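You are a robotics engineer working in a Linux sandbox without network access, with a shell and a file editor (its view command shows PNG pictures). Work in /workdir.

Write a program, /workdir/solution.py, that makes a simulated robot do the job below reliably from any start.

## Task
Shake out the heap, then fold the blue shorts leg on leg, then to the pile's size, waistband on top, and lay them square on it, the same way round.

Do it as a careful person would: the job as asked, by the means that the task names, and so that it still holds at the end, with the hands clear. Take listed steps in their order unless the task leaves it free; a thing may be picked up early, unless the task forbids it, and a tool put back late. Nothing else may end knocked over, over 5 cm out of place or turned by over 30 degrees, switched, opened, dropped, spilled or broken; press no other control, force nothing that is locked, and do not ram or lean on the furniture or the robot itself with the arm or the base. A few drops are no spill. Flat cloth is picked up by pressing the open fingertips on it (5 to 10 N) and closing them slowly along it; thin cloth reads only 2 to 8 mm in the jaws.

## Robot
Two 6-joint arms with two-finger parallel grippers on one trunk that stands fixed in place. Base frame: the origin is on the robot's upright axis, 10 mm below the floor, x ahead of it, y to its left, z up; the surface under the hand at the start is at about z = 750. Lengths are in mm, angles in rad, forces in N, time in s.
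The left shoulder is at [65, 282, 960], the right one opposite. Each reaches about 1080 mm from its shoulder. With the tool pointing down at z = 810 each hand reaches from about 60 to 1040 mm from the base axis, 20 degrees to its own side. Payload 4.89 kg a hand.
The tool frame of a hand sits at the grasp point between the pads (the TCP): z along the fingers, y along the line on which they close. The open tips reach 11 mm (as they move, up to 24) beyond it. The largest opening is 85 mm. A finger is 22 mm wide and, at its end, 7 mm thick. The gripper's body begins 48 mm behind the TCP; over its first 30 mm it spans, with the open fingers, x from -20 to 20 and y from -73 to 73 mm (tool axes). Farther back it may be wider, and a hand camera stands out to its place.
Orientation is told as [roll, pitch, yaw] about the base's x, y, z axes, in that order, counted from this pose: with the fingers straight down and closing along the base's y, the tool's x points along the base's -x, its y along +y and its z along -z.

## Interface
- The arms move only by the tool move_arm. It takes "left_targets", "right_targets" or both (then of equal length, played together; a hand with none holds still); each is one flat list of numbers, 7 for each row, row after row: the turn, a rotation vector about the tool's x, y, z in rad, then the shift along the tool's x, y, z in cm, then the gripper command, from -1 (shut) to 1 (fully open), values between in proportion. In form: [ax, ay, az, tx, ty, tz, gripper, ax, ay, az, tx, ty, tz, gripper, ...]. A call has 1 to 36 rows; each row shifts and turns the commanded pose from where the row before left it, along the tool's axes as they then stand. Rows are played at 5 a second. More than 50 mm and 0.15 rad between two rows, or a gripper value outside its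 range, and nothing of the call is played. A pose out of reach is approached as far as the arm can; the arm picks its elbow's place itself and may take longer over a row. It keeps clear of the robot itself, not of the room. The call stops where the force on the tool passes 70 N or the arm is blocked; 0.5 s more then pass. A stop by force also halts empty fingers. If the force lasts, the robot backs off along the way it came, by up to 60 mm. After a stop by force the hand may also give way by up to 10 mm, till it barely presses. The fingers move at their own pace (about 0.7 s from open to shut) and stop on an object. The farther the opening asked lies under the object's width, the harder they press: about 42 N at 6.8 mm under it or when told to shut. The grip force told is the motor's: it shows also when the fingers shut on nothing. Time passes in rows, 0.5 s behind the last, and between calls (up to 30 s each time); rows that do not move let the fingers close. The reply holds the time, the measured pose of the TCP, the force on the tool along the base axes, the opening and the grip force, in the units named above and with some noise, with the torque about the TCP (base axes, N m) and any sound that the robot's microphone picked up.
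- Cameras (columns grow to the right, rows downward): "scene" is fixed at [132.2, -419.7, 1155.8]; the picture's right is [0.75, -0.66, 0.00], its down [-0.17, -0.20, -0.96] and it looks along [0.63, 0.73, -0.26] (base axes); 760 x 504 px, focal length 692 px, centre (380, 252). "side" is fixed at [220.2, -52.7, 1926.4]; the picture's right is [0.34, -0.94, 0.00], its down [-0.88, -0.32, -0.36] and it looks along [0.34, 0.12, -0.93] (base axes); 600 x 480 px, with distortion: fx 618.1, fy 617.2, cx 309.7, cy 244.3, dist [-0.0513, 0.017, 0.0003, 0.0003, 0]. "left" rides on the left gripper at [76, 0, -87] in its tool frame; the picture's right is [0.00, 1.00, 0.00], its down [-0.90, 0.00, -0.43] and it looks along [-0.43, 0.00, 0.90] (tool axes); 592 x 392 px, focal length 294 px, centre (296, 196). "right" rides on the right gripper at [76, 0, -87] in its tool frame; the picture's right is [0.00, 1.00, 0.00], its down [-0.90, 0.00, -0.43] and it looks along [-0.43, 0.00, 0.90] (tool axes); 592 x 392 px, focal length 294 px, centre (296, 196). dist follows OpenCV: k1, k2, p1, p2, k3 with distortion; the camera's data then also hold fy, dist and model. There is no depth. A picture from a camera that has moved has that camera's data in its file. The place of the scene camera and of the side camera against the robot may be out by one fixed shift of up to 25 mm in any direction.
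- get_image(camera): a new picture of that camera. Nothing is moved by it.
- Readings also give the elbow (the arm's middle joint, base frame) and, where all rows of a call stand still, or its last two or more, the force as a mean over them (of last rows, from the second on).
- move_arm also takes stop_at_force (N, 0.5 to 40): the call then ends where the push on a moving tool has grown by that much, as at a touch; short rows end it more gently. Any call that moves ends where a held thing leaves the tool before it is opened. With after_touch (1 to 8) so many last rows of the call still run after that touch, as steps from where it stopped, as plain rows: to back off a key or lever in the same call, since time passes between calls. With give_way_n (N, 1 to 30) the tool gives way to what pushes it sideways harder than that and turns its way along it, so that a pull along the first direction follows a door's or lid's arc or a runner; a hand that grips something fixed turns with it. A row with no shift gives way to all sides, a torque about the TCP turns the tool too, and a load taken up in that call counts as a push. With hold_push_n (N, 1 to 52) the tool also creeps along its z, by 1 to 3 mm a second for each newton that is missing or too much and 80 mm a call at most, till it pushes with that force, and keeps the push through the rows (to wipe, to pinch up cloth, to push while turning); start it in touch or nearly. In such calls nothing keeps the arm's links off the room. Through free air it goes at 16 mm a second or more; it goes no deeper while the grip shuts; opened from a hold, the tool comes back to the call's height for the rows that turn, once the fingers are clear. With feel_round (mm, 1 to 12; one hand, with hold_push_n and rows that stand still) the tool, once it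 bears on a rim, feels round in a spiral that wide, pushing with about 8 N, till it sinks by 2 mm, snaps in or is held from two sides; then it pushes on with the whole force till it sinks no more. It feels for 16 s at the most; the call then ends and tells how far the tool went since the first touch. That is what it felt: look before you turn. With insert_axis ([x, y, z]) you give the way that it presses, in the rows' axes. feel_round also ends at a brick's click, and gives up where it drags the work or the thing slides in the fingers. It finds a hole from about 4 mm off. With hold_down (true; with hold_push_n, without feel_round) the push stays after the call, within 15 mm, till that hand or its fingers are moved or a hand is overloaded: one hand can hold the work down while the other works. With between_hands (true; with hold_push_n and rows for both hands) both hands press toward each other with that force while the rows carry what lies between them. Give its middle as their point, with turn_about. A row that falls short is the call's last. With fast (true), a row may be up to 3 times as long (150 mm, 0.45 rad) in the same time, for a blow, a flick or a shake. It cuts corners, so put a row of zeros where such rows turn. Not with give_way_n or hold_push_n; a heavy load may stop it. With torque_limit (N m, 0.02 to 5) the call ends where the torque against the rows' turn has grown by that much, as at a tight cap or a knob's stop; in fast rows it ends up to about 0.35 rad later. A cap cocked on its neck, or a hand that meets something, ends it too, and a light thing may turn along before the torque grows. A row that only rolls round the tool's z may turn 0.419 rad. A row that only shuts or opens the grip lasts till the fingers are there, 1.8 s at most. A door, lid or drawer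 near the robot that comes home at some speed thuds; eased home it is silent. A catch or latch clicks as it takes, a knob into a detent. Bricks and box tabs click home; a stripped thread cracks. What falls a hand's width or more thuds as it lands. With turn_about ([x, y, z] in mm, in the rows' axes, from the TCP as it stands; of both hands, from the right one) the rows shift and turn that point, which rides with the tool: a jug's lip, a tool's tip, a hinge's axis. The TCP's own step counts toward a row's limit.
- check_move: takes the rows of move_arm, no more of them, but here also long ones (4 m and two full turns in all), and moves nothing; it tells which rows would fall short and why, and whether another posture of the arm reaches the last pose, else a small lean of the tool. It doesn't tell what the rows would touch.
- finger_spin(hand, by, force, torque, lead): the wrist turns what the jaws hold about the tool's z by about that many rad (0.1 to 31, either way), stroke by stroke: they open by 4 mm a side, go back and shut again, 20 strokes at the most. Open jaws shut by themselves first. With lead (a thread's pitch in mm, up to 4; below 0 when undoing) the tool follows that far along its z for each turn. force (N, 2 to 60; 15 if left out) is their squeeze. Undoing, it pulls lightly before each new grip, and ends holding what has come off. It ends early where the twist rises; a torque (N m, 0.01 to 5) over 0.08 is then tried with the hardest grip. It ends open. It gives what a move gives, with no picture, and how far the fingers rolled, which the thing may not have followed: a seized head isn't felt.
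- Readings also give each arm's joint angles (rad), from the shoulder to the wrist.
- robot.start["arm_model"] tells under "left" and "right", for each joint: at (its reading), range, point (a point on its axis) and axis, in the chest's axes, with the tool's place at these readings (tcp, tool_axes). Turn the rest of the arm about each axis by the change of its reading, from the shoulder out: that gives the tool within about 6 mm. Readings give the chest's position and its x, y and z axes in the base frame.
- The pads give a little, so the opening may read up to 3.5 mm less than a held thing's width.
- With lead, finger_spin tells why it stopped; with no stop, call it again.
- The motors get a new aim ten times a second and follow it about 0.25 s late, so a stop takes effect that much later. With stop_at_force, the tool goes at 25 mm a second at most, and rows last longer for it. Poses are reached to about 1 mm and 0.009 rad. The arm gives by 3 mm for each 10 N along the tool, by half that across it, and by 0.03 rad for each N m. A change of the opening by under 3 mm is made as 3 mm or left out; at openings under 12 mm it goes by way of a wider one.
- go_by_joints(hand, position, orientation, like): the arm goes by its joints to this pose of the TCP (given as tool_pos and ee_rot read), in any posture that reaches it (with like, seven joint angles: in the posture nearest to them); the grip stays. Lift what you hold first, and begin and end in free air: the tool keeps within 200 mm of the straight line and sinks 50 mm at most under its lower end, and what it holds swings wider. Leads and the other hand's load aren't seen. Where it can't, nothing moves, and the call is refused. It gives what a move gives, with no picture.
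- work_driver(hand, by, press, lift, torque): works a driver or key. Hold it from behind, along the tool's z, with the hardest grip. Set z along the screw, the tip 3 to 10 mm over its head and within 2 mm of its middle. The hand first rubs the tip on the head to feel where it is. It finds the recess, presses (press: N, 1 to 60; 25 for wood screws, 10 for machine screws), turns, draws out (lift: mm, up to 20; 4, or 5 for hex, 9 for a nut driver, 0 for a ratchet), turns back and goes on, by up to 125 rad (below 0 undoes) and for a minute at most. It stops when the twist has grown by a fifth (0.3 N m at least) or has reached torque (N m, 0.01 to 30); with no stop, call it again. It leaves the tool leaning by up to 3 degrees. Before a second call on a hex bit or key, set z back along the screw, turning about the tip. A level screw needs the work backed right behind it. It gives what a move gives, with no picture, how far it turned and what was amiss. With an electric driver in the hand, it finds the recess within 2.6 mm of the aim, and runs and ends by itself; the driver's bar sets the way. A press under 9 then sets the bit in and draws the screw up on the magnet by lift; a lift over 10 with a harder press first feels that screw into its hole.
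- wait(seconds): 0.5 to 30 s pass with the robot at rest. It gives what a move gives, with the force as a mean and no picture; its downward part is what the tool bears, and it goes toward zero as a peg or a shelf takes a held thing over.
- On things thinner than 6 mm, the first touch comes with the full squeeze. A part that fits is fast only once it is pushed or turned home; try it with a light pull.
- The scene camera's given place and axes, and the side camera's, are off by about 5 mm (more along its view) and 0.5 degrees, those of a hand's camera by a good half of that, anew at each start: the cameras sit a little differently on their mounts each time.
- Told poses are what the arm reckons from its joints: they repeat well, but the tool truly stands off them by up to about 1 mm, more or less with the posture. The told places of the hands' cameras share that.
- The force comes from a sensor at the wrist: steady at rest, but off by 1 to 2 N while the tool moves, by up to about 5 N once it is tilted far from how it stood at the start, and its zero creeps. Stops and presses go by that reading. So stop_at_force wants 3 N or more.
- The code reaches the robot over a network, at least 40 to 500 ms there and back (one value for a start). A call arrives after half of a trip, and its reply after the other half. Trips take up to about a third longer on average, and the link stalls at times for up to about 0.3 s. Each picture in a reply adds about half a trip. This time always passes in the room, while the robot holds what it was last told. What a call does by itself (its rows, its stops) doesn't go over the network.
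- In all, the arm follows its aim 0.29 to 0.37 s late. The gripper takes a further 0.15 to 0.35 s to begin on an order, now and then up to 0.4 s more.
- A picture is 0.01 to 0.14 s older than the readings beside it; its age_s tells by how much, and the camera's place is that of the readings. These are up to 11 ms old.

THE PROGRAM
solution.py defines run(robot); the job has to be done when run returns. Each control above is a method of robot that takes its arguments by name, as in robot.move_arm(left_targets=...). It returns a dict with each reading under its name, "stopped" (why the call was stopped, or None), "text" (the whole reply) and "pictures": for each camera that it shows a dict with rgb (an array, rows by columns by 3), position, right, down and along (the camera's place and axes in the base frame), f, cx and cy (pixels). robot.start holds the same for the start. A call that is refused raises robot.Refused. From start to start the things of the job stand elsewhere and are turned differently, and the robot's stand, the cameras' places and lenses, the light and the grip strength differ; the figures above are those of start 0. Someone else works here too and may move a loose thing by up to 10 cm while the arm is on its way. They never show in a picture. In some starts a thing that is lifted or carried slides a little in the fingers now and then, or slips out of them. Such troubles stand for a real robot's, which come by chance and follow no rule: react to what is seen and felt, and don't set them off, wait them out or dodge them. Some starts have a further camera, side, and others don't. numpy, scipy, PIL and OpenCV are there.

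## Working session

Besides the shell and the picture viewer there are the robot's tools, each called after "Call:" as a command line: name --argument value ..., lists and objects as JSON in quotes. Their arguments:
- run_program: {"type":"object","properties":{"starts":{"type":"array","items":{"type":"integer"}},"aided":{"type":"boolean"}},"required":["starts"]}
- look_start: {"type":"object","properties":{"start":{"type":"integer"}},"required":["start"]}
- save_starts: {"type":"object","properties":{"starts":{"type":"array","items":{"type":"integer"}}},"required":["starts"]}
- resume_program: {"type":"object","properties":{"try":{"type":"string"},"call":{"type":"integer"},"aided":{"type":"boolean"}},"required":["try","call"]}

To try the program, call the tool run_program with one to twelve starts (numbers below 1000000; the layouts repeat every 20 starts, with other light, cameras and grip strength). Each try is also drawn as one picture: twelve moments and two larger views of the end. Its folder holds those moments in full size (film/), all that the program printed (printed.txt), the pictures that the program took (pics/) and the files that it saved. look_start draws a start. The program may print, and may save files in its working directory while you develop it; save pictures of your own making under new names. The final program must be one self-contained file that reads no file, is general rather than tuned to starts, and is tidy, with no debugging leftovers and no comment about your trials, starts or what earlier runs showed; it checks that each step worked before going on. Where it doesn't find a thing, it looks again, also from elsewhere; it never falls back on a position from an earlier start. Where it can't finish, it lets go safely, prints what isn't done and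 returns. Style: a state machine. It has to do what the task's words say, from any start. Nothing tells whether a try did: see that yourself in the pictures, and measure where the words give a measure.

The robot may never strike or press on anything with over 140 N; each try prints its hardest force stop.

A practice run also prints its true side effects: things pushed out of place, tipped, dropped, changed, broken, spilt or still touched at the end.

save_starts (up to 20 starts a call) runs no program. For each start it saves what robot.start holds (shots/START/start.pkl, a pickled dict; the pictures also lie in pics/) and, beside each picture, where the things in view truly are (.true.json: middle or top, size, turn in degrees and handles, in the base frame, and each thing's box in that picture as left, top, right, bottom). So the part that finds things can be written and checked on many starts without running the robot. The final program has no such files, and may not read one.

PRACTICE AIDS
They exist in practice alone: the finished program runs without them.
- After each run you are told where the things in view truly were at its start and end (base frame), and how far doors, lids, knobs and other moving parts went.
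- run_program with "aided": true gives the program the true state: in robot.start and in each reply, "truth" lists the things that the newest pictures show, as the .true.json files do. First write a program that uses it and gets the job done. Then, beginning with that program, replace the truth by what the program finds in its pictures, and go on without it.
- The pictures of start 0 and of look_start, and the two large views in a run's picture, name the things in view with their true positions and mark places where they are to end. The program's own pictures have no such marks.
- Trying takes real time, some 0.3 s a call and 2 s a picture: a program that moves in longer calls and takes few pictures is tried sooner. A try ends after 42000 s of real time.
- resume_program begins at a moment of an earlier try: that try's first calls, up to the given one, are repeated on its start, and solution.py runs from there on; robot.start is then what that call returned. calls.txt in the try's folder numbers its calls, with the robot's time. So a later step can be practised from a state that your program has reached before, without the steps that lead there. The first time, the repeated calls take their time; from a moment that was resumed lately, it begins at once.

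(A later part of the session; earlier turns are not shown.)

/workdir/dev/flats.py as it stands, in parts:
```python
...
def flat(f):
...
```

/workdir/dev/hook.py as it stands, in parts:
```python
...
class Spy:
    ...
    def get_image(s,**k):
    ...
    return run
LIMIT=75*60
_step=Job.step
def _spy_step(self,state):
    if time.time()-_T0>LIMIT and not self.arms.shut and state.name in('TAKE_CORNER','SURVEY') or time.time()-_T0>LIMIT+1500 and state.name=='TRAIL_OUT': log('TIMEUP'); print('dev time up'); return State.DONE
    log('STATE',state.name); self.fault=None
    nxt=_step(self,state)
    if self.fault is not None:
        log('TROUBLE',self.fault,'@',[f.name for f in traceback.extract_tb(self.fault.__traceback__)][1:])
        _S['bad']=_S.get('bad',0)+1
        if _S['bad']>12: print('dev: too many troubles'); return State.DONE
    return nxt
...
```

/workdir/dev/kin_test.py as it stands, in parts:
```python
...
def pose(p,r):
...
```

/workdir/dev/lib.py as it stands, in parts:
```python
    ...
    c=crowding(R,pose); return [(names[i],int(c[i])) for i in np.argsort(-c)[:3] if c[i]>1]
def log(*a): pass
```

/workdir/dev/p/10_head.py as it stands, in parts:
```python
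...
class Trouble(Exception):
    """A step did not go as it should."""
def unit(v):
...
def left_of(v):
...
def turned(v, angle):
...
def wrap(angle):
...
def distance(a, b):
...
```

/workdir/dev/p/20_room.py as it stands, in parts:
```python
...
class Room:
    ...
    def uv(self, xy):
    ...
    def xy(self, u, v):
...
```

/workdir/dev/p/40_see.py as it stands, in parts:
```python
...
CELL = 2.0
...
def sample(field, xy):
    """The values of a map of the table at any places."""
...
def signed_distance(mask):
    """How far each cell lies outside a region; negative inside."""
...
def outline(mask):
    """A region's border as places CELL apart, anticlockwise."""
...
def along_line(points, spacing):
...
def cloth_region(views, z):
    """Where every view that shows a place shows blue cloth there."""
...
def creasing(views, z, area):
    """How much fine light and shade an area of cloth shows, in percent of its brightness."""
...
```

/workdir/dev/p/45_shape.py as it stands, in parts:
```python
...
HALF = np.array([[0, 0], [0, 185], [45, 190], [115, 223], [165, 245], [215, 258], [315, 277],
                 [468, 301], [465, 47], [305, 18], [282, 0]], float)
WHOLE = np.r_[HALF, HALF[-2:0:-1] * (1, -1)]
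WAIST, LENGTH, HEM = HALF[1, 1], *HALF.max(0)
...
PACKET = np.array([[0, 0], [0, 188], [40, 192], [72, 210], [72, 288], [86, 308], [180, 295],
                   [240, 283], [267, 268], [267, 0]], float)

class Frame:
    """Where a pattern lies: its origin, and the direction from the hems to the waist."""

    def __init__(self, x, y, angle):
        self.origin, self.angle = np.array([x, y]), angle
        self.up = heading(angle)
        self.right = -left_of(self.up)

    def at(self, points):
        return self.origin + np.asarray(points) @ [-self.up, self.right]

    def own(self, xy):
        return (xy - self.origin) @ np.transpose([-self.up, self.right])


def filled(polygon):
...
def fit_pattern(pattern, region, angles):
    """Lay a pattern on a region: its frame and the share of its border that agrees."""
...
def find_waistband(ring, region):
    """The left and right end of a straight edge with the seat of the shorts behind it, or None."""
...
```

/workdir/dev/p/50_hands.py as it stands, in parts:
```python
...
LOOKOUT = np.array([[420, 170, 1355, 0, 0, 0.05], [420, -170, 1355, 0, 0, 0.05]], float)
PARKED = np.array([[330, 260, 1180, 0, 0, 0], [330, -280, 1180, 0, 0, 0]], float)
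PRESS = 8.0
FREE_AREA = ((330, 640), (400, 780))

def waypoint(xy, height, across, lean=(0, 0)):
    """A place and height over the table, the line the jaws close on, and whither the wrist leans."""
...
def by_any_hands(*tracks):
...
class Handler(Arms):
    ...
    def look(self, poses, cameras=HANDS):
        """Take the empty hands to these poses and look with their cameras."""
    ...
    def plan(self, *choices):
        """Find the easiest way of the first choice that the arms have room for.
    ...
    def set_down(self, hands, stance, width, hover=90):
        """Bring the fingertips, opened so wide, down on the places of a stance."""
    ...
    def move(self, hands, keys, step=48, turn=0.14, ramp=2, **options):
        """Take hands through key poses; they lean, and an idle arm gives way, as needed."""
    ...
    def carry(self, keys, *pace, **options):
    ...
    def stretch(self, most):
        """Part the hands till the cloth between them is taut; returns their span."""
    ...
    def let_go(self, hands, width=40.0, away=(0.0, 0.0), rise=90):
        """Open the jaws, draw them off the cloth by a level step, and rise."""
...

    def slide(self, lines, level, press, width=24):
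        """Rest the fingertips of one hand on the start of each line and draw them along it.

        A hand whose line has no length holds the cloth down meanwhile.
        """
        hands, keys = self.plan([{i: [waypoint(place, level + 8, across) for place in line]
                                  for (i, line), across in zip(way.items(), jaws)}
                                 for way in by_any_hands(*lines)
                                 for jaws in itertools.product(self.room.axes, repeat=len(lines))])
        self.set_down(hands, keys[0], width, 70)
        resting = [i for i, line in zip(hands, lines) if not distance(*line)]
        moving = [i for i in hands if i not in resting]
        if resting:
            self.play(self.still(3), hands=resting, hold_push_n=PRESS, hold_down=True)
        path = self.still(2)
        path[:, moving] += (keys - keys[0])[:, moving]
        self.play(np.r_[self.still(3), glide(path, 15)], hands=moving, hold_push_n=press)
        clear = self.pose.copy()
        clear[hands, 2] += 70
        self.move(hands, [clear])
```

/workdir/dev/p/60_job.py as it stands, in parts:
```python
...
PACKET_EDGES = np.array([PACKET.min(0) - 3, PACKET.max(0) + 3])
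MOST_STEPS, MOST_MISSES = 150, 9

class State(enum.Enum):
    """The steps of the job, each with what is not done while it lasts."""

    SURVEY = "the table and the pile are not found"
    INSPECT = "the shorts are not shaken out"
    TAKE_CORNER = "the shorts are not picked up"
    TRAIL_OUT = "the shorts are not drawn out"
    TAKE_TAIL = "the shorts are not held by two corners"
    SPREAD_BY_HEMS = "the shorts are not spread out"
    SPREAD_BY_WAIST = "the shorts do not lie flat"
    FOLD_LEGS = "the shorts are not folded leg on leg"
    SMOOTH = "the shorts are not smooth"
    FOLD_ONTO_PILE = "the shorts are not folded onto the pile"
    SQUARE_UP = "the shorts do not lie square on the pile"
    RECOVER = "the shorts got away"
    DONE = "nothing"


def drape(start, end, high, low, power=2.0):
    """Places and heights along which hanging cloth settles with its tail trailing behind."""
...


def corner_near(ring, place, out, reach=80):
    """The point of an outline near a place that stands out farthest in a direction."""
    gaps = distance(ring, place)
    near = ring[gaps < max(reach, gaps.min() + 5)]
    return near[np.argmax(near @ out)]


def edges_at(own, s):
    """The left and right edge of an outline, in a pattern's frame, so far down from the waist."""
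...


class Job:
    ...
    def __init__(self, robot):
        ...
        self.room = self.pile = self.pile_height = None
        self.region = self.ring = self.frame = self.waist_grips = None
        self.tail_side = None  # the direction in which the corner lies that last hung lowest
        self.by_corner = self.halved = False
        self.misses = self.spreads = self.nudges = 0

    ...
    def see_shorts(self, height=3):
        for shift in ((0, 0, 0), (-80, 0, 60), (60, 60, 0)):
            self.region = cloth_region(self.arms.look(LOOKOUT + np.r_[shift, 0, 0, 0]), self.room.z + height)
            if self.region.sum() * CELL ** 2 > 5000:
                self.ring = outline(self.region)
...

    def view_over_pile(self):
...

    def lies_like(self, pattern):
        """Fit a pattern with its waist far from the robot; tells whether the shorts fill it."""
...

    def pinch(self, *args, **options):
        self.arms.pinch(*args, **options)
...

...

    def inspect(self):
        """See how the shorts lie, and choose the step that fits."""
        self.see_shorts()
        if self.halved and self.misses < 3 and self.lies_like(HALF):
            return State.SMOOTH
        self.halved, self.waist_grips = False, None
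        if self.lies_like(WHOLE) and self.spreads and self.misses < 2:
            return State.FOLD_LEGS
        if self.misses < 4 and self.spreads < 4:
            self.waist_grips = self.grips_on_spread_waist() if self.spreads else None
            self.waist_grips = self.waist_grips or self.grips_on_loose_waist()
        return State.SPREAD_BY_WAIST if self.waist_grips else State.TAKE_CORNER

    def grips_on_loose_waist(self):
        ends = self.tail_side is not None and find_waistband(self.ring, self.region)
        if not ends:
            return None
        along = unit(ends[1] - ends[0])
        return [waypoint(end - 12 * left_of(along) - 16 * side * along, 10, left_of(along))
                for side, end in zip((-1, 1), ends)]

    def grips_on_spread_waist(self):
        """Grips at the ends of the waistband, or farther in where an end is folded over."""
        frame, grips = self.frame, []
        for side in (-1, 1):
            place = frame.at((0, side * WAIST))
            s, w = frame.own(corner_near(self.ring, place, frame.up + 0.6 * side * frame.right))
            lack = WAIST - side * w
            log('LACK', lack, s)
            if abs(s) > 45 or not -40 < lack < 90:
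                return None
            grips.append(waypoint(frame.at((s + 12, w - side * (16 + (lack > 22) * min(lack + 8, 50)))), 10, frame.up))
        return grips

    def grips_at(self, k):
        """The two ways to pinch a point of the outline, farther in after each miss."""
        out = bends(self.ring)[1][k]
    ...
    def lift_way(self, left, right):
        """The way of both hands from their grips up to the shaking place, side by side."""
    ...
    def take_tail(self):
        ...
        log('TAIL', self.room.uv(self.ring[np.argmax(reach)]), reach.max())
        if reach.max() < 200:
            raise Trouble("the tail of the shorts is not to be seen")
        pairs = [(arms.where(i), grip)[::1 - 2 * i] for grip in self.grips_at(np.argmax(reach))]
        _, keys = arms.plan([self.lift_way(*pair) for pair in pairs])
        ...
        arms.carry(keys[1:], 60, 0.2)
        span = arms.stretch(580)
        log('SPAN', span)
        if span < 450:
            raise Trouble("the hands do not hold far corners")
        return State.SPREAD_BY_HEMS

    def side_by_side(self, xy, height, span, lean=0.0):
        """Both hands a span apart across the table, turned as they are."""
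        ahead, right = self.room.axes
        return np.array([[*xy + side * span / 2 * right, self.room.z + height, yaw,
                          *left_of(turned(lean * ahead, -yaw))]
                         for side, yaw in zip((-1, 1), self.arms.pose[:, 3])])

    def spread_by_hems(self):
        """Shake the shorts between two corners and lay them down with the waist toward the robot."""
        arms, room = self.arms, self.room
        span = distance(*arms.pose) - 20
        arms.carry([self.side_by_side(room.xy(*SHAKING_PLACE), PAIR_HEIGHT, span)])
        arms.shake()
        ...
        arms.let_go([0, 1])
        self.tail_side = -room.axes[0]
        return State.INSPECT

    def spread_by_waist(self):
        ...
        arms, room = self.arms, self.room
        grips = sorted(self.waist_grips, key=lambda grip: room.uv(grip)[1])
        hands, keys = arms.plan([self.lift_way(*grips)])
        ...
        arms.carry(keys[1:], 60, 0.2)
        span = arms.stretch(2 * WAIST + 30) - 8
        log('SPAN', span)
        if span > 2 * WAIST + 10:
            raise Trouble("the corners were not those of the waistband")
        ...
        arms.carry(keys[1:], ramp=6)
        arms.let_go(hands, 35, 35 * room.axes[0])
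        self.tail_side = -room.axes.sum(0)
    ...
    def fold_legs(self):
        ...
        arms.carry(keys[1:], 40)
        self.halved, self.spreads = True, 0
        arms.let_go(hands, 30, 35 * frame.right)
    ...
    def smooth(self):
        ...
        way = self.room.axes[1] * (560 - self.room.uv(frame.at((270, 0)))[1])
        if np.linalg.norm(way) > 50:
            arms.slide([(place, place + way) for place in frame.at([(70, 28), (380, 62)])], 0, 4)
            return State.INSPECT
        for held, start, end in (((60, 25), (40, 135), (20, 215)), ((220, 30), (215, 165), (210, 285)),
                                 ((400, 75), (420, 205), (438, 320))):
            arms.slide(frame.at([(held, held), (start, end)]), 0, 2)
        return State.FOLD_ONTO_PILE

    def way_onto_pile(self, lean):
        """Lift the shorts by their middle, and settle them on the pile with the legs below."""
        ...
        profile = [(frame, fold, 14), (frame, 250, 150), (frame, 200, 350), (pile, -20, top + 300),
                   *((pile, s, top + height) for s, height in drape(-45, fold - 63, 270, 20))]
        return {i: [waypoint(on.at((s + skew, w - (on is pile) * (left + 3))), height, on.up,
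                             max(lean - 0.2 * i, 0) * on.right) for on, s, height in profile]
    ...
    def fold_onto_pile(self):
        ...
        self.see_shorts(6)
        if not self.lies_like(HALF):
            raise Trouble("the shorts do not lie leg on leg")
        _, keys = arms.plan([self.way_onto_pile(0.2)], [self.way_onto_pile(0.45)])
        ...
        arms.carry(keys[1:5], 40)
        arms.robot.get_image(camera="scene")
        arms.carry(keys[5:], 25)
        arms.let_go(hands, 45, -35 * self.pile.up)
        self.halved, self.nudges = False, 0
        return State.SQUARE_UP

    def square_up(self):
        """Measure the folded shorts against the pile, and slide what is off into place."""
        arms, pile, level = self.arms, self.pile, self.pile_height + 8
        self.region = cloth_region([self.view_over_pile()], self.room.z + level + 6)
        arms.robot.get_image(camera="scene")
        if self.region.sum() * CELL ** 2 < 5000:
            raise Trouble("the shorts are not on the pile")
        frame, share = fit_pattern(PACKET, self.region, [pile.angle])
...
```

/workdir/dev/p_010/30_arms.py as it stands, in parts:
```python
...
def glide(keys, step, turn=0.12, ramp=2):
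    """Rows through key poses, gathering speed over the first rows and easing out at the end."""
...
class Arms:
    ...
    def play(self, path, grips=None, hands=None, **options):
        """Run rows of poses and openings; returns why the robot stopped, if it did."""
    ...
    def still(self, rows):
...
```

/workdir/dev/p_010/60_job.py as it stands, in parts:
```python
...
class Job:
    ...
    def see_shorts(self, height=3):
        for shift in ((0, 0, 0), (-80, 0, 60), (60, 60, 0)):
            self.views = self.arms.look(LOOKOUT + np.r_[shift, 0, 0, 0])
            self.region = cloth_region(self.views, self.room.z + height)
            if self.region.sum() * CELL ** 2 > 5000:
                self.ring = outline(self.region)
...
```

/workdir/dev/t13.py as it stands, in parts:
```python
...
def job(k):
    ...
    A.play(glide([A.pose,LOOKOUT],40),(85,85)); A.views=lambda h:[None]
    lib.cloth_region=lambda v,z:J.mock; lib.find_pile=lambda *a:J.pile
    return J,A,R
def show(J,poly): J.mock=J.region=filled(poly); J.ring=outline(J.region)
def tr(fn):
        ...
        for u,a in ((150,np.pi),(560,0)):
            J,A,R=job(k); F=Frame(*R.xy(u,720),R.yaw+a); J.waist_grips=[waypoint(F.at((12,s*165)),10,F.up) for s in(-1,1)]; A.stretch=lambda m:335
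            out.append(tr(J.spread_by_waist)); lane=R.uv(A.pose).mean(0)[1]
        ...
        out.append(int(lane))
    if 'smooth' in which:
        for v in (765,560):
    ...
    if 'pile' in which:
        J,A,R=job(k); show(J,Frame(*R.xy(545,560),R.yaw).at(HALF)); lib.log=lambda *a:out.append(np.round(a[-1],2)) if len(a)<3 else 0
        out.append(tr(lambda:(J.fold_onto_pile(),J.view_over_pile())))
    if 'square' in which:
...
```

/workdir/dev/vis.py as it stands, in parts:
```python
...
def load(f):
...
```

```bash
cd /workdir/dev; python3 - <<'E'
def sub(f,a,b):
    s=open(f).read(); assert s.count(a)==1,(f,a,s.count(a)); open(f,'w').write(s.replace(a,b))
def between(f,a,b,new):
    s=open(f).read(); i=s.index(a); j=s.index(b,i) if b else len(s); open(f,'w').write(s[:i]+new+s[j:])
f='p/50_hands.py'
between(f,'    def slide(',None,'''    def slide(self, lines, level, press=0, width=2):
        """Rest the fingertips of one hand on the start of each line and draw them along it.

        A hand whose line has no length holds the cloth down meanwhile.
        """
        hands, keys = self.plan([{i: [waypoint(place, level + 9, across) for place in line]
                                  for (i, line), across in zip(way.items(), jaws)}
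                                 for way in by_any_hands(*lines)
                                 for jaws in itertools.product(self.room.axes, repeat=len(lines))])
        self.set_down(hands, keys[0], width, 70)
        resting = [i for i, line in zip(hands, lines) if not distance(*line)]
        moving = [i for i in hands if i not in resting]
        self.play(self.still(4), hands=resting or moving, hold_push_n=HOLD if resting else PRESS,
                  hold_down=bool(resting and moving))
        if moving:
            path = self.still(2)
            path[:, moving] += (keys - keys[0])[:, moving]
            self.play(np.r_[self.still(2), glide(path, 15)], hands=moving, hold_push_n=press)
        clear = self.pose.copy()
        clear[hands, 2] += 70
        self.move(hands, [clear])
''')
sub(f,'PRESS = 8.0\n','PRESS, HOLD = 8.0, 18.0\n')
f='p/60_job.py'
sub(f,'''    SPREAD_BY_HEMS = "''','''    TAKE_HEMS = "a side of the shorts is tucked in"
    SPREAD_BY_HEMS = "''')
sub(f,'''    SQUARE_UP = "''','''    PAT_DOWN = "the folded shorts are not pressed flat"
    SQUARE_UP = "''')
sub(f,'self.region = self.ring = self.frame = self.waist_grips = None','self.views = self.region = self.ring = self.frame = self.grips = None')
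sub(f,'self.misses = self.spreads = self.nudges = 0','self.misses = self.spreads = self.strokes = self.nudges = 0')
sub(f,'''            self.region = cloth_region(self.arms.look(LOOKOUT + np.r_[shift, 0, 0, 0]), self.room.z + height)
''','''            self.views = self.arms.look(LOOKOUT + np.r_[shift, 0, 0, 0])
            self.region = cloth_region(self.views, self.room.z + height)
''')
between(f,'    def lies_like(','    def pinch(','''    def likeness(self, pattern):
        """Fit a pattern with its waist far from the robot, and grade how the shorts fill it."""
        self.frame, share = fit_pattern(pattern, self.region, [self.room.yaw])
        gaps = sample(signed_distance(self.region), self.frame.at(along_line(np.r_[pattern, pattern[:1]], 10)))
        cover = self.region.sum() / filled(self.frame.at(pattern)).sum()
        log('FIT %.2f a%.2f g%d,%d' % (share, cover, gaps.min(), gaps.max()), self.room.uv(self.frame.origin), wrap(self.frame.angle - self.room.yaw))
        if share < 0.45 or cover < 0.72 or abs(wrap(self.frame.angle - self.room.yaw)) > 0.3:
            return Likeness.NONE
        if share > 0.55 and 0.89 < cover < 1.17 and -45 < gaps.min() and gaps.max() < 58:
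            return Likeness.CLOSE
        return Likeness.ROUGH

''')
sub(f,'''def drape(''','''class Likeness(enum.Enum):
    NONE, ROUGH, CLOSE = range(3)


def drape(''')
between(f,'    def inspect(','    def grips_at(','''    def inspect(self):
        """See how the shorts lie, and choose the step that fits."""
        self.see_shorts()
        if self.halved and self.misses < 3:
            likeness = self.likeness(HALF)
            if likeness is Likeness.CLOSE and self.strokes and self.creases(HALF_CORE, 8) < 1.25:
                return State.FOLD_ONTO_PILE
            if likeness is not Likeness.NONE and self.strokes < 2:
                return State.SMOOTH
        self.halved = False
        likeness = self.likeness(WHOLE) if self.spreads and self.misses < 4 else Likeness.NONE
        if likeness is Likeness.CLOSE and self.misses < 2:
            return State.FOLD_LEGS
        if likeness is not Likeness.NONE:
            again = self.spreads < 2 or likeness is Likeness.CLOSE
            self.grips = corner_grips(*self.corners(*((0, WAIST, 1) if again else (LENGTH, -HEM, -1))))
            return State.SPREAD_BY_WAIST if again else State.TAKE_HEMS
        if self.tail_side is not None and self.spreads < 3 and self.misses < 3:
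            ends = find_waistband(self.ring, self.region)
            if ends:
                self.grips = corner_grips(*ends)
                return State.SPREAD_BY_WAIST
        return State.TAKE_CORNER

    def corners(self, s, w, way):
        """The two corners of the flat shorts near (s, -w) and (s, w), at the edge that faces up or down."""
        frame = self.frame
        return [corner_near(self.ring, frame.at((s, side * w)), way * (frame.up + 0.6 * side * frame.right))
                for side in (-1, 1)]

    def creases(self, core, height):
        found = creasing(self.views, self.room.z + height, self.region & filled(self.frame.at(core)))
        log('CREASE %.2f' % found)
        return found

''')
sub(f,'''def edges_at(''','''def corner_grips(left, right):
    """Where to pinch both ends of an edge, named as seen from the cloth."""
    along = unit(right - left)
    return [waypoint(end - 12 * left_of(along) - 16 * side * along, 10, left_of(along))
            for side, end in ((-1, left), (1, right))]


def edges_at(''')
sub(f,'near = ring[gaps < max(reach, gaps.min() + 5)]','near = ring[gaps < gaps.min() + reach]')
sub(f,'out, reach=80','out, reach=65')
sub(f,'''        if reach.max() < 200:
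''','''        if reach.max() < 200:
            self.by_corner = False
''')
sub(f,'''        span = arms.stretch(580)
        log('SPAN', span)
        if span < 450:
            raise Trouble("the hands do not hold far corners")
        return State.SPREAD_BY_HEMS
''','''        return State.SPREAD_BY_HEMS

    def lift_by_grips(self):
        grips = sorted(self.grips, key=lambda grip: self.room.uv(grip)[1])
        hands, keys = self.arms.plan([self.lift_way(*grips)])
        self.pinch(hands, keys[0], 50 + 15 * min(self.misses, 2))
        self.by_corner = True
        self.arms.carry(keys[1:], 60, 0.2)

    def take_hems(self):
        """Lift the flat shorts by their hems, so that a tucked waist can fall open."""
        self.lift_by_grips()
        return State.SPREAD_BY_HEMS
''')
sub(f,'''        span = distance(*arms.pose) - 20
''','''        span = arms.stretch(580) - 20
        log('SPAN', span + 20)
        if span < 430:
            raise Trouble("the hands do not hold far corners")
''')
sub(f,'''        self.tail_side = -room.axes[0]
''','''        self.tail_side, self.spreads = -room.axes[0], 0
''')
between(f,'        grips = sorted(self.waist_grips','        span = arms.stretch(2','        self.lift_by_grips()\n')
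sub(f,'arms.stretch(2 * WAIST + 30) - 8','arms.stretch(2 * WAIST) - 8')
sub(f,'span > 2 * WAIST + 10','span > 2 * WAIST - 21')
sub(f,'arms.let_go(hands, 35, 35 * room.axes[0])','arms.let_go([0, 1], 35, 35 * room.axes[0])')
sub(f,'self.halved, self.spreads = True, 0','self.halved, self.tail_side, self.spreads, self.strokes = True, None, 0, 0')
between(f,'        if np.linalg.norm(way) > 50:','    def way_onto_pile(','''        if np.linalg.norm(way) > 50:
            arms.slide([(place, place + way) for place in frame.at([(70, 35), (380, 95)])], 0, 4)
            return State.INSPECT
        for held, start, end in STROKES:
            arms.slide(frame.at([(held, held), (start, end)]), 0, 2)
        self.strokes += 1
        return State.INSPECT

''')
sub(f,'w - (on is pile) * (left + 3)','w - (on is pile) * (left - 10)')
sub(f,'drape(-45, fold - 63, 270, 20))]','drape(-48, fold - 67, 270, 20))] + [(pile, fold - 45, top + 17)] * VARIANT[0]')
sub(f,'''        if not self.lies_like(HALF):
''','''        if self.likeness(HALF) is not Likeness.CLOSE:
''')
sub(f,'''        arms.robot.get_image(camera="scene")
        arms.carry(keys[5:], 25)
        arms.let_go(hands, 45, -35 * self.pile.up)
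        self.halved, self.nudges = False, 0
        return State.SQUARE_UP
''','''        arms.carry(keys[5:], 25)
        self.halved, self.nudges = False, 0
        arms.let_go(hands, 30, -60 * self.pile.up)
        return State.PAT_DOWN

    def pat_down(self):
        """Press the bulging fold flat."""
        self.measure_packet()
        for places in (((225, 55), (225, 225)), ((248, 90), (248, 235))):
            self.arms.slide([(place, place) for place in self.pile.at(places)], self.pile_height + 8, width=45)
        return State.SQUARE_UP
''')
between(f,'    def square_up(',None,'''    def measure_packet(self):
        """How far the edges of the folded shorts lie from the pile's, and how they are turned."""
        self.views = [self.view_over_pile()]
        self.region = cloth_region(self.views, self.room.z + self.pile_height + 14)
        self.arms.robot.get_image(camera="scene")
        if self.region.sum() * CELL ** 2 < 5000:
            raise Trouble("the shorts are not on the pile")
        self.frame, share = fit_pattern(PACKET, self.region, [self.pile.angle])
        own, turn = self.pile.own(outline(self.region)), wrap(self.frame.angle - self.pile.angle)
        off = np.array([own.min(0), own.max(0)]) - PACKET_EDGES
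        log('PACKET', off.ravel().round(), 'turn %.2f share %.2f crease %.2f' % (turn, share, self.creases(PACKET_CORE, self.pile_height + 20)))
        return off, turn

    def square_up(self):
        """Measure the folded shorts against the pile, and slide them into place."""
        off, turn = self.measure_packet()
        self.nudges += 1
        if self.nudges > 1 or np.abs(off.mean(0)).max() < 5 and abs(turn) < 0.04:
            return State.DONE
        middle, there = self.pile.at(PACKET_EDGES.mean(0) + [(0, 0), off.mean(0)])
        self.arms.slide([(place, middle + turned(place - there, -turn))
                         for place in self.frame.at([(160, 65), (160, 215)])], self.pile_height + 8, 5)
        return State.SQUARE_UP


''')
sub(f,'''MOST_STEPS, MOST_MISSES''','''# Strokes on the halved shorts: where one hand holds, and from where to where the other goes.
STROKES = (((105, 45), (55, 140), (20, 215)), ((220, 50), (215, 165), (210, 290)),
           ((370, 110), (410, 205), (440, 320)))
MOST_STEPS, MOST_MISSES''')
sub('p/45_shape.py','''

class Frame''','''# Where the halved and the folded shorts show neither seams nor edges.
HALF_CORE = np.array([[55, -20], [55, 330], [470, 330], [470, 68], [200, -20]], float)
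PACKET_CORE = np.array([[50, 10], [50, 175], [215, 235], [215, 10]], float)


class Frame''')
sub('hook.py','LIMIT=75*60','LIMIT=50*60; VARIANT=[0]')
sub('hook.py',"state.name in('TAKE_CORNER','SURVEY')","state.name in('TAKE_CORNER','TAKE_HEMS','SURVEY')")
sub('hook.py',"    log('STATE',state.name); self.fault=None","    VARIANT[0]=int(self.arms.robot.start['left_tool_pos'][0]*10+.5)%2; log('STATE',state.name); self.fault=None")
sub('lib.py','def log(*a): pass','def log(*a): pass\nVARIANT=[1]')
sub('t13.py',"J.waist_grips=","J.grips=")
sub('t13.py',"lib.find_pile=lambda *a:J.pile","lib.find_pile=lambda *a:J.pile; lib.creasing=lambda *a:.5")
sub('t13.py',"(J.fold_onto_pile(),J.view_over_pile())","(J.fold_onto_pile(),J.pat_down(),J.view_over_pile())")
sub('t13.py',"lib.log=lambda *a:out.append(np.round(a[-1],2)) if len(a)<3 else 0","pass")
sub('t13.py',"    if 'smooth' in which:","""    if 'hems' in which:
        J,A,R=job(k); J.frame=Frame(*R.xy(550,740),R.yaw); show(J,J.frame.at(WHOLE*(1,.9))); J.grips=corner_grips(*J.corners(LENGTH,-HEM,-1)); A.stretch=lambda m:580; out.append(tr(lambda:(J.take_hems(),J.spread_by_hems())))
    if 'smooth' in which:""")
E
export OMP_NUM_THREADS=1 OPENBLAS_NUM_THREADS=1; (python3 t13.py pile,square > /tmp/o1 2>&1 &  python3 t13.py hems,smooth > /tmp/o2 2>&1; wait); grep -v '^[0-9]*\( ok\)*$' /tmp/o1 /tmp/o2; python3 t14.py 011/63/{06,07}:st 011/63/05:t 011/66/{09,11}:h; python3 - <<'E'
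import pickle
print([int(pickle.load(open(f'/workdir/shots/{k}/start.pkl','rb'))['left_tool_pos'][0]*10+.5)%2 for k in range(20)])
E
```

```text
/tmp/o1:11 pat_down/slide/plan ok ok ok
/tmp/o1:15 pat_down/slide/plan ok square_up/slide/plan ok
/tmp/o2:7 take_hems/lift_by_grips/plan ok ok
011/63/06:st FIT 0.62 a0.92 g-35,64 SPREAD_BY_WAIST
011/63/07:st FIT 0.54 a0.88 g-39,108 SPREAD_BY_WAIST
011/63/05:t SPREAD_BY_WAIST
011/66/09:h FIT 0.80 a1.03 g-28,19 SMOOTH
011/66/11:h FIT 0.79 a1.02 g-56,23 SMOOTH
[0, 0, 0, 0, 1, 0, 1, 1, 1, 0, 1, 0, 1, 1, 0, 1, 0, 0, 0, 1]
```

```bash
cd /workdir; ls; ls dev dev/p; wc -l dev/p/*.py dev/hook.py; cat dev/mk.sh
```

```text
dev
pics
runs
shots
solution.py
start0
v
dev:
base0.py
brief.py
e1.py
e2.py
e3.py
e4.py
e5.py
fake.py
flats.py
grips.py
halves.py
hook.py
kin_test.py
layouts.pkl
lib.py
looks.py
mk.sh
mont.py
p
p_010
packs.py
room0.py
room1.py
rooms.pkl
rooms.py
t1.py
t10.py
t11.py
t12.py
t13.py
t14.py
t15.py
t2.py
t3.py
t4.py
t5.py
t6.py
t7.py
t8.py
t9.py
tint.py
vis.py
zoom.py

dev/p:
10_head.py
20_room.py
30_arms.py
40_see.py
45_shape.py
50_hands.py
60_job.py
70_run.py
   54 dev/p/10_head.py
  146 dev/p/20_room.py
  111 dev/p/30_arms.py
  151 dev/p/40_see.py
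  115 dev/p/45_shape.py
  202 dev/p/50_hands.py
  418 dev/p/60_job.py
    2 dev/p/70_run.py
   52 dev/hook.py
 1251 total
cd /workdir; cat dev/p/*.py dev/hook.py $(for e in "$@"; do echo dev/$e.py; done) > solution.py
```

```bash
cd /workdir/dev; cat p/10_head.py p/20_room.py p/30_arms.py
```

```text
"""Shake out a heap of blue shorts, fold them like the pile and lay them on it.

Lengths are in mm, angles in rad, forces in N.  Places are in the robot's base
frame, except (u, v): the depth from the table's front edge and the distance
from its left end.  A hand's pose is [x, y, z, yaw, side lean, forward lean], where
(x, y, z) is the point at which the fingertips meet.
"""
import contextlib
import enum
import itertools

import cv2
import numpy as np
from scipy import ndimage, optimize
from scipy.spatial.transform import Rotation

HANDS = ("left", "right")
SIDE = {"left": 1.0, "right": -1.0}
OTHER = {"left": "right", "right": "left"}
UP = np.array([0.0, 0.0, 1.0])


class Trouble(Exception):
    """A step did not go as it should."""


def unit(v):
    return v / np.maximum(np.linalg.norm(v, axis=-1, keepdims=True), 1e-9)


def heading(angle):
    return np.array([np.cos(angle), np.sin(angle)])


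def bearing(v):
    return np.arctan2(v[..., 1], v[..., 0])


def left_of(v):
    return np.stack([-v[..., 1], v[..., 0]], -1)


def turned(v, angle):
    return np.cos(angle) * v + np.sin(angle) * left_of(v)


def wrap(angle):
    return (angle + np.pi) % (2 * np.pi) - np.pi


def distance(a, b):
    return np.linalg.norm(np.asarray(a)[..., :2] - np.asarray(b)[..., :2], axis=-1)


# ------------------------------------------------------------ room and arms

class Room:
    """The alcove, placed by the table's front left corner, turn and height."""

    DEPTH = 800
    # Fixed furniture as (lowest, highest) corners in (u, v, height over the table).
    SHELF = ((440, -500, 580), (1500, 2000, 2000))
    LETTER_BOXES = ((-110, 1155, 190), (475, 2000, 2000))

    def __init__(self, corner, yaw, z):
        self.corner, self.yaw, self.z = np.asarray(corner, float), yaw, z
        self.axes = np.array([heading(yaw), -left_of(heading(yaw))])

    def uv(self, xy):
        return (np.asarray(xy)[..., :2] - self.corner) @ self.axes.T

    def xy(self, u, v):
        return self.corner + np.stack([u, v], -1) @ self.axes

    def clearance(self, points):
        """How far points are from the walls, the shelf and the letter boxes."""
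        p = np.concatenate([self.uv(points), points[..., 2:] - self.z], -1)
        gaps = [p[..., 1], self.DEPTH - p[..., 0]]
        for low, high in (self.SHELF, self.LETTER_BOXES):
            out = np.maximum(low - p, p - high)
            gaps.append(np.linalg.norm(np.maximum(out, 0), axis=-1) + np.minimum(out.max(-1), 0))
        return np.min(gaps, 0)


TOOL_DOWN = np.diag([-1.0, 1.0, -1.0])
TIP = 24.0
# Balls round the hand as (x, y, z, radius) in the tool's frame.
HAND_BALLS = np.array([
    [0, 0, -255, 45], [0, 0, -205, 42], [0, 0, -160, 42], [0, 0, -115, 42], [76, 0, -92, 27],
    [-45, 0, -100, 24], [0, 36, -60, 30], [0, -36, -60, 30], [0, 20, -8, 24], [0, -20, -8, 24]], float)
# Balls along the upper arm, elbow, forearm, wrist motor and two wrist links: how many, how big.
LINK_BALLS = ((6, 56), (2, 60), (7, 44), (1, 44), (4, 44), (2, 44))
RADII = np.concatenate([np.full(n, r) for n, r in LINK_BALLS] + [HAND_BALLS[:, 3]])
UPPER_ARM, FOREARM, WRIST_OFFSET, WRIST_LINK, HAND_LENGTH = 425.0, 392.0, 134.0, 100.0, 242.0


def tool_axes(poses):
    """The tool's axes, as columns, at any array of poses."""
    flat = poses.reshape(-1, 6)
    lean = Rotation.from_rotvec(np.c_[flat[:, 4:], np.zeros(len(flat))])
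    turn = Rotation.from_rotvec(flat[:, 3:4] * UP)
    return ((turn * lean).as_matrix() @ TOOL_DOWN).reshape(poses.shape[:-1] + (3, 3))


def grasp_point(poses):
    return poses[..., :3] - TIP * tool_axes(poses)[..., 2]


def arm_base(hand):
    return np.array([60.0, 420.0 * SIDE[hand], 960.0])


def arm_shape(hand, poses):
    """The centres of the arm's balls, elbow up, and how far the poses overtax its joints."""
    axes, base = tool_axes(poses), arm_base(hand)
    along = axes[..., 2]
    wrist3 = poses[..., :3] - (HAND_LENGTH + TIP) * along
    radius = distance(wrist3, base)
    swing = bearing(wrist3 - base) + SIDE[hand] * np.arcsin(WRIST_OFFSET / np.maximum(radius, 140))
    out = np.stack([np.cos(swing), np.sin(swing), 0 * swing], -1)
    inward = SIDE[hand] * np.cross(out, UP)
    wrist2 = wrist3 - WRIST_LINK * SIDE[hand] * unit(np.cross(inward, along))
    wrist1 = wrist2 - WRIST_OFFSET * inward
    ahead, above = ((wrist1 - base) * out).sum(-1), wrist1[..., 2] - base[2]
    span = np.hypot(ahead, above)
    bend = (UPPER_ARM ** 2 + span ** 2 - FOREARM ** 2) / (2 * UPPER_ARM * span)
    rise = (np.arctan2(above, ahead) + np.arccos(np.clip(bend, -1, 1)))[..., None]
    elbow = base + UPPER_ARM * (np.cos(rise) * out + np.sin(rise) * UP)
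    chain = [base + 138 * inward, elbow + 142 * inward, elbow + 12 * inward,
             wrist1 - 10 * inward, wrist1 - 42 * inward, wrist2, wrist3]
    balls = [a + (b - a) * i / n
             for a, b, (n, _) in zip(chain, chain[1:], LINK_BALLS) for i in range(n)]
    in_hand = poses[..., None, :3] + (HAND_BALLS[:, :3] - TIP * UP) @ np.swapaxes(axes, -1, -2)
    strain = np.stack([span - 780, 185 - span, 225 - radius,
                       300 * (np.abs((inward * along).sum(-1)) - 0.85),
                       150 * (np.abs(poses[..., 3] - swing) - 2.7)], -1)
    return np.concatenate([np.stack(balls, -2), in_hand], -2), strain


def ball_gaps(a, b, radii_a, radii_b):
    square = (a * a).sum(-1)[..., None] + (b * b).sum(-1)[..., None, :] - 2 * a @ np.swapaxes(b, -1, -2)
    return (np.sqrt(np.maximum(square, 0)) - radii_b).min(-1) - radii_a


def crowding(room, poses):
    """By how much pairs of poses (..., 2, 6) cut into each safety margin."""
    balls, parts = [], []
    for i, hand in enumerate(HANDS):
        own, strain = arm_shape(hand, poses[..., i, :])
        balls.append(own)
        parts += [strain, 28 + RADII - room.clearance(own),
                  room.z + 45 + RADII[:-4] - own[..., :-4, 2],
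                  30 - ball_gaps(own[..., -7:, :], own[..., :13, :], RADII[-7:], RADII[:13])]
    parts.append(36 - ball_gaps(*balls, RADII, RADII))
    return np.maximum(np.concatenate(parts, -1), 0)


TOLERATED = 13
PER_UNIT = np.array([1, 1, 1, 200, 200, 200.0])
MAX_BEND = np.array([400, 400, 400, 1.0, 1.35, 1.35])


def ease(room, poses, free):
    """Bend a path (rows, 2, 6) in its free entries till the arms have room.

    Returns the path and the deepest cut into a margin that is left.
    """
    free = np.broadcast_to(free, poses.shape)
    worst = crowding(room, poses).max()
    if worst < 2 or not free.any():
        return poses, worst
    entries = np.argwhere(free.any(0))
    nudges = np.zeros((len(entries) + 1, 1, 2, 6))
    nudges[np.arange(len(entries)) + 1, 0, entries[:, 0], entries[:, 1]] = 0.05

    def bend_of(x):
        bend = np.zeros(poses.shape)
        bend[free] = x
        return bend

    def cost(x):
        bend = bend_of(x)
        cuts = (crowding(room, poses + (bend + nudges) / PER_UNIT) ** 2).sum(-1)
        steps = np.diff(bend, axis=0)
        slope = 0.01 * bend
        slope[1:] += 0.3 * steps
        slope[:-1] -= 0.3 * steps
        slope[:, entries[:, 0], entries[:, 1]] += (cuts[1:] - cuts[0]).T / 0.05
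        return cuts[0].sum() + 0.005 * (bend ** 2).sum() + 0.15 * (steps ** 2).sum(), slope[free]

    high = np.broadcast_to(MAX_BEND * PER_UNIT, poses.shape)
    low = -high
    low[..., 2] = np.minimum(room.z + 130 - poses[..., 2], 0)
    found = optimize.minimize(cost, np.zeros(free.sum()), jac=True, method="L-BFGS-B",
                              bounds=np.c_[low[free], high[free]],
                              options={"maxiter": 40, "ftol": 1e-3})
    poses = poses + bend_of(found.x) / PER_UNIT
    return poses, crowding(room, poses).max()


OPEN = 85.0
LEANS = np.array([0, 0, 0, 0, 1, 1], bool)


def tip_rise(opening):
    """How far the fingertips draw back as they open."""
    return 13.0 * (opening / OPEN) ** 2.3


def glide(keys, step, turn=0.12, ramp=2):
    """Rows through key poses, gathering speed over the first rows and easing out at the end."""
    keys = np.asarray(keys, float)
    change = np.diff(keys, axis=0)
    rows = np.maximum(np.linalg.norm(change[..., :3], axis=-1) / step,
                      np.linalg.norm(change[..., 3:], axis=-1) / turn).max(-1)
    at = np.r_[0, np.cumsum(rows + 1e-6)]
    pace = np.minimum(np.arange(1, at[-1] + ramp + 1) / ramp, 1)
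    pace = np.r_[pace[:np.searchsorted(np.cumsum(pace), at[-1] - 0.5) + 1], 0.5]
    wanted = np.cumsum(pace) * at[-1] / pace.sum()
    columns = [np.interp(wanted, at, c) for c in keys.reshape(len(keys), -1).T]
    return np.array(columns).T.reshape(-1, 2, 6)


class Arms:
    """Moves both arms along absolute paths and keeps their latest readings."""

    def __init__(self, robot):
        self.robot, self.reading, self.room = robot, robot.start, None
        self.pose = np.array([self.measured(hand) for hand in HANDS])
        self.grip = np.array([0.0 if self.reading[hand + "_finger_force"] > 5
                              else min(self.opening(i), OPEN) for i, hand in enumerate(HANDS)])

    def measured(self, hand):
        place = np.array(self.reading[hand + "_tool_pos"], float)
        turn = Rotation.from_euler("xyz", self.reading[hand + "_ee_rot"])
        swing = -SIDE[hand] * self.reading[hand + "_joint angles"][0]
        yaw = swing + wrap(2 * np.arctan2(*turn.as_quat()[2:]) - swing)
        return np.r_[place - TIP * turn.apply(UP), yaw, (Rotation.from_rotvec(-yaw * UP) * turn).as_rotvec()[:2]]

    def opening(self, i):
        return self.reading[HANDS[i] + "_opening"]

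    @property
    def shut(self):
        """The hands that were told to hold on."""
        return [i for i in (0, 1) if self.grip[i] == 0]

    def force(self, i):
        return np.array(self.reading[HANDS[i] + "_contact_force"], float)

    def play(self, path, grips=None, hands=None, **options):
        """Run rows of poses and openings; returns why the robot stopped, if it did."""
        grips = np.broadcast_to(self.grip if grips is None else grips, (len(path), 2))
        if hands is None:
            hands = [i for i in (0, 1) if np.abs(path[:, i] - self.pose[i]).max() > 1e-3
                     or np.abs(grips[:, i] - self.grip[i]).max() > 0.5] or [0, 1]
        for first in range(0, len(path), 36):
            poses = np.concatenate([self.pose[None], path[first:first + 36]])
            openings, targets = grips[first:first + 36], {}
            for i in hands:
                turns = Rotation.from_matrix(tool_axes(poses[:, i]))
                back = turns[:-1].inv()
                rows = np.c_[(back * turns[1:]).as_rotvec(),
                             back.apply(np.diff(grasp_point(poses[:, i]), axis=0)) / 10,
                             2 * openings[:, i] / OPEN - 1]
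                targets[HANDS[i] + "_targets"] = rows.ravel().tolist()
                if (np.linalg.norm(rows[:, :6].reshape(-1, 2, 3), axis=-1) > (0.148, 4.95)).any():
                    options["fast"] = True
            self.reading = self.robot.move_arm(**targets, **options)
            stopped = self.reading["stopped"]
            self.pose, self.grip = poses[-1].copy(), openings[-1].astype(float)
            for i in hands:
                there = self.measured(HANDS[i])
                off = np.abs((there - self.pose[i]) * PER_UNIT).max()
                if stopped or "hold_push_n" in options or off > 3 + np.linalg.norm(self.force(i)):
                    self.pose[i] = there - np.r_[0.25 * self.force(i), 0, 0, 0]
            if stopped:
                return stopped
        return None

    def route(self, goal):
        """A path of the empty hands to a pair of poses, bent round what is in the way."""
        best = None
        for lift in ((0, 0), (0, 150), (150, 0)):
            middle = (self.pose + goal) / 2
            middle[:, 2] += np.where(self.grip > 0, lift, 0)
            path = np.concatenate([self.pose[None], glide([self.pose, middle, goal], 65, 0.2)])
            free = np.ones(path.shape, bool)
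            free[:, self.shut] = LEANS
            free[[0, -1]] = False
            path, _ = ease(self.room, path, free)
            path = glide(path, 75, 0.24)
            worst = crowding(self.room, glide(path, 25, 0.08)).max()
            if best is None or worst < best[1]:
                best = path, worst
            if worst < TOLERATED:
                break
        return best

    def travel(self, goal, grips=None):
        path, worst = self.route(goal)
        if worst > TOLERATED + 8:
            raise Trouble("there is no clear way for the arms")
        stopped = self.play(path, grips)
        if stopped:
            raise Trouble(stopped)

    def still(self, rows):
        return np.repeat(self.pose[None], rows, 0)
```

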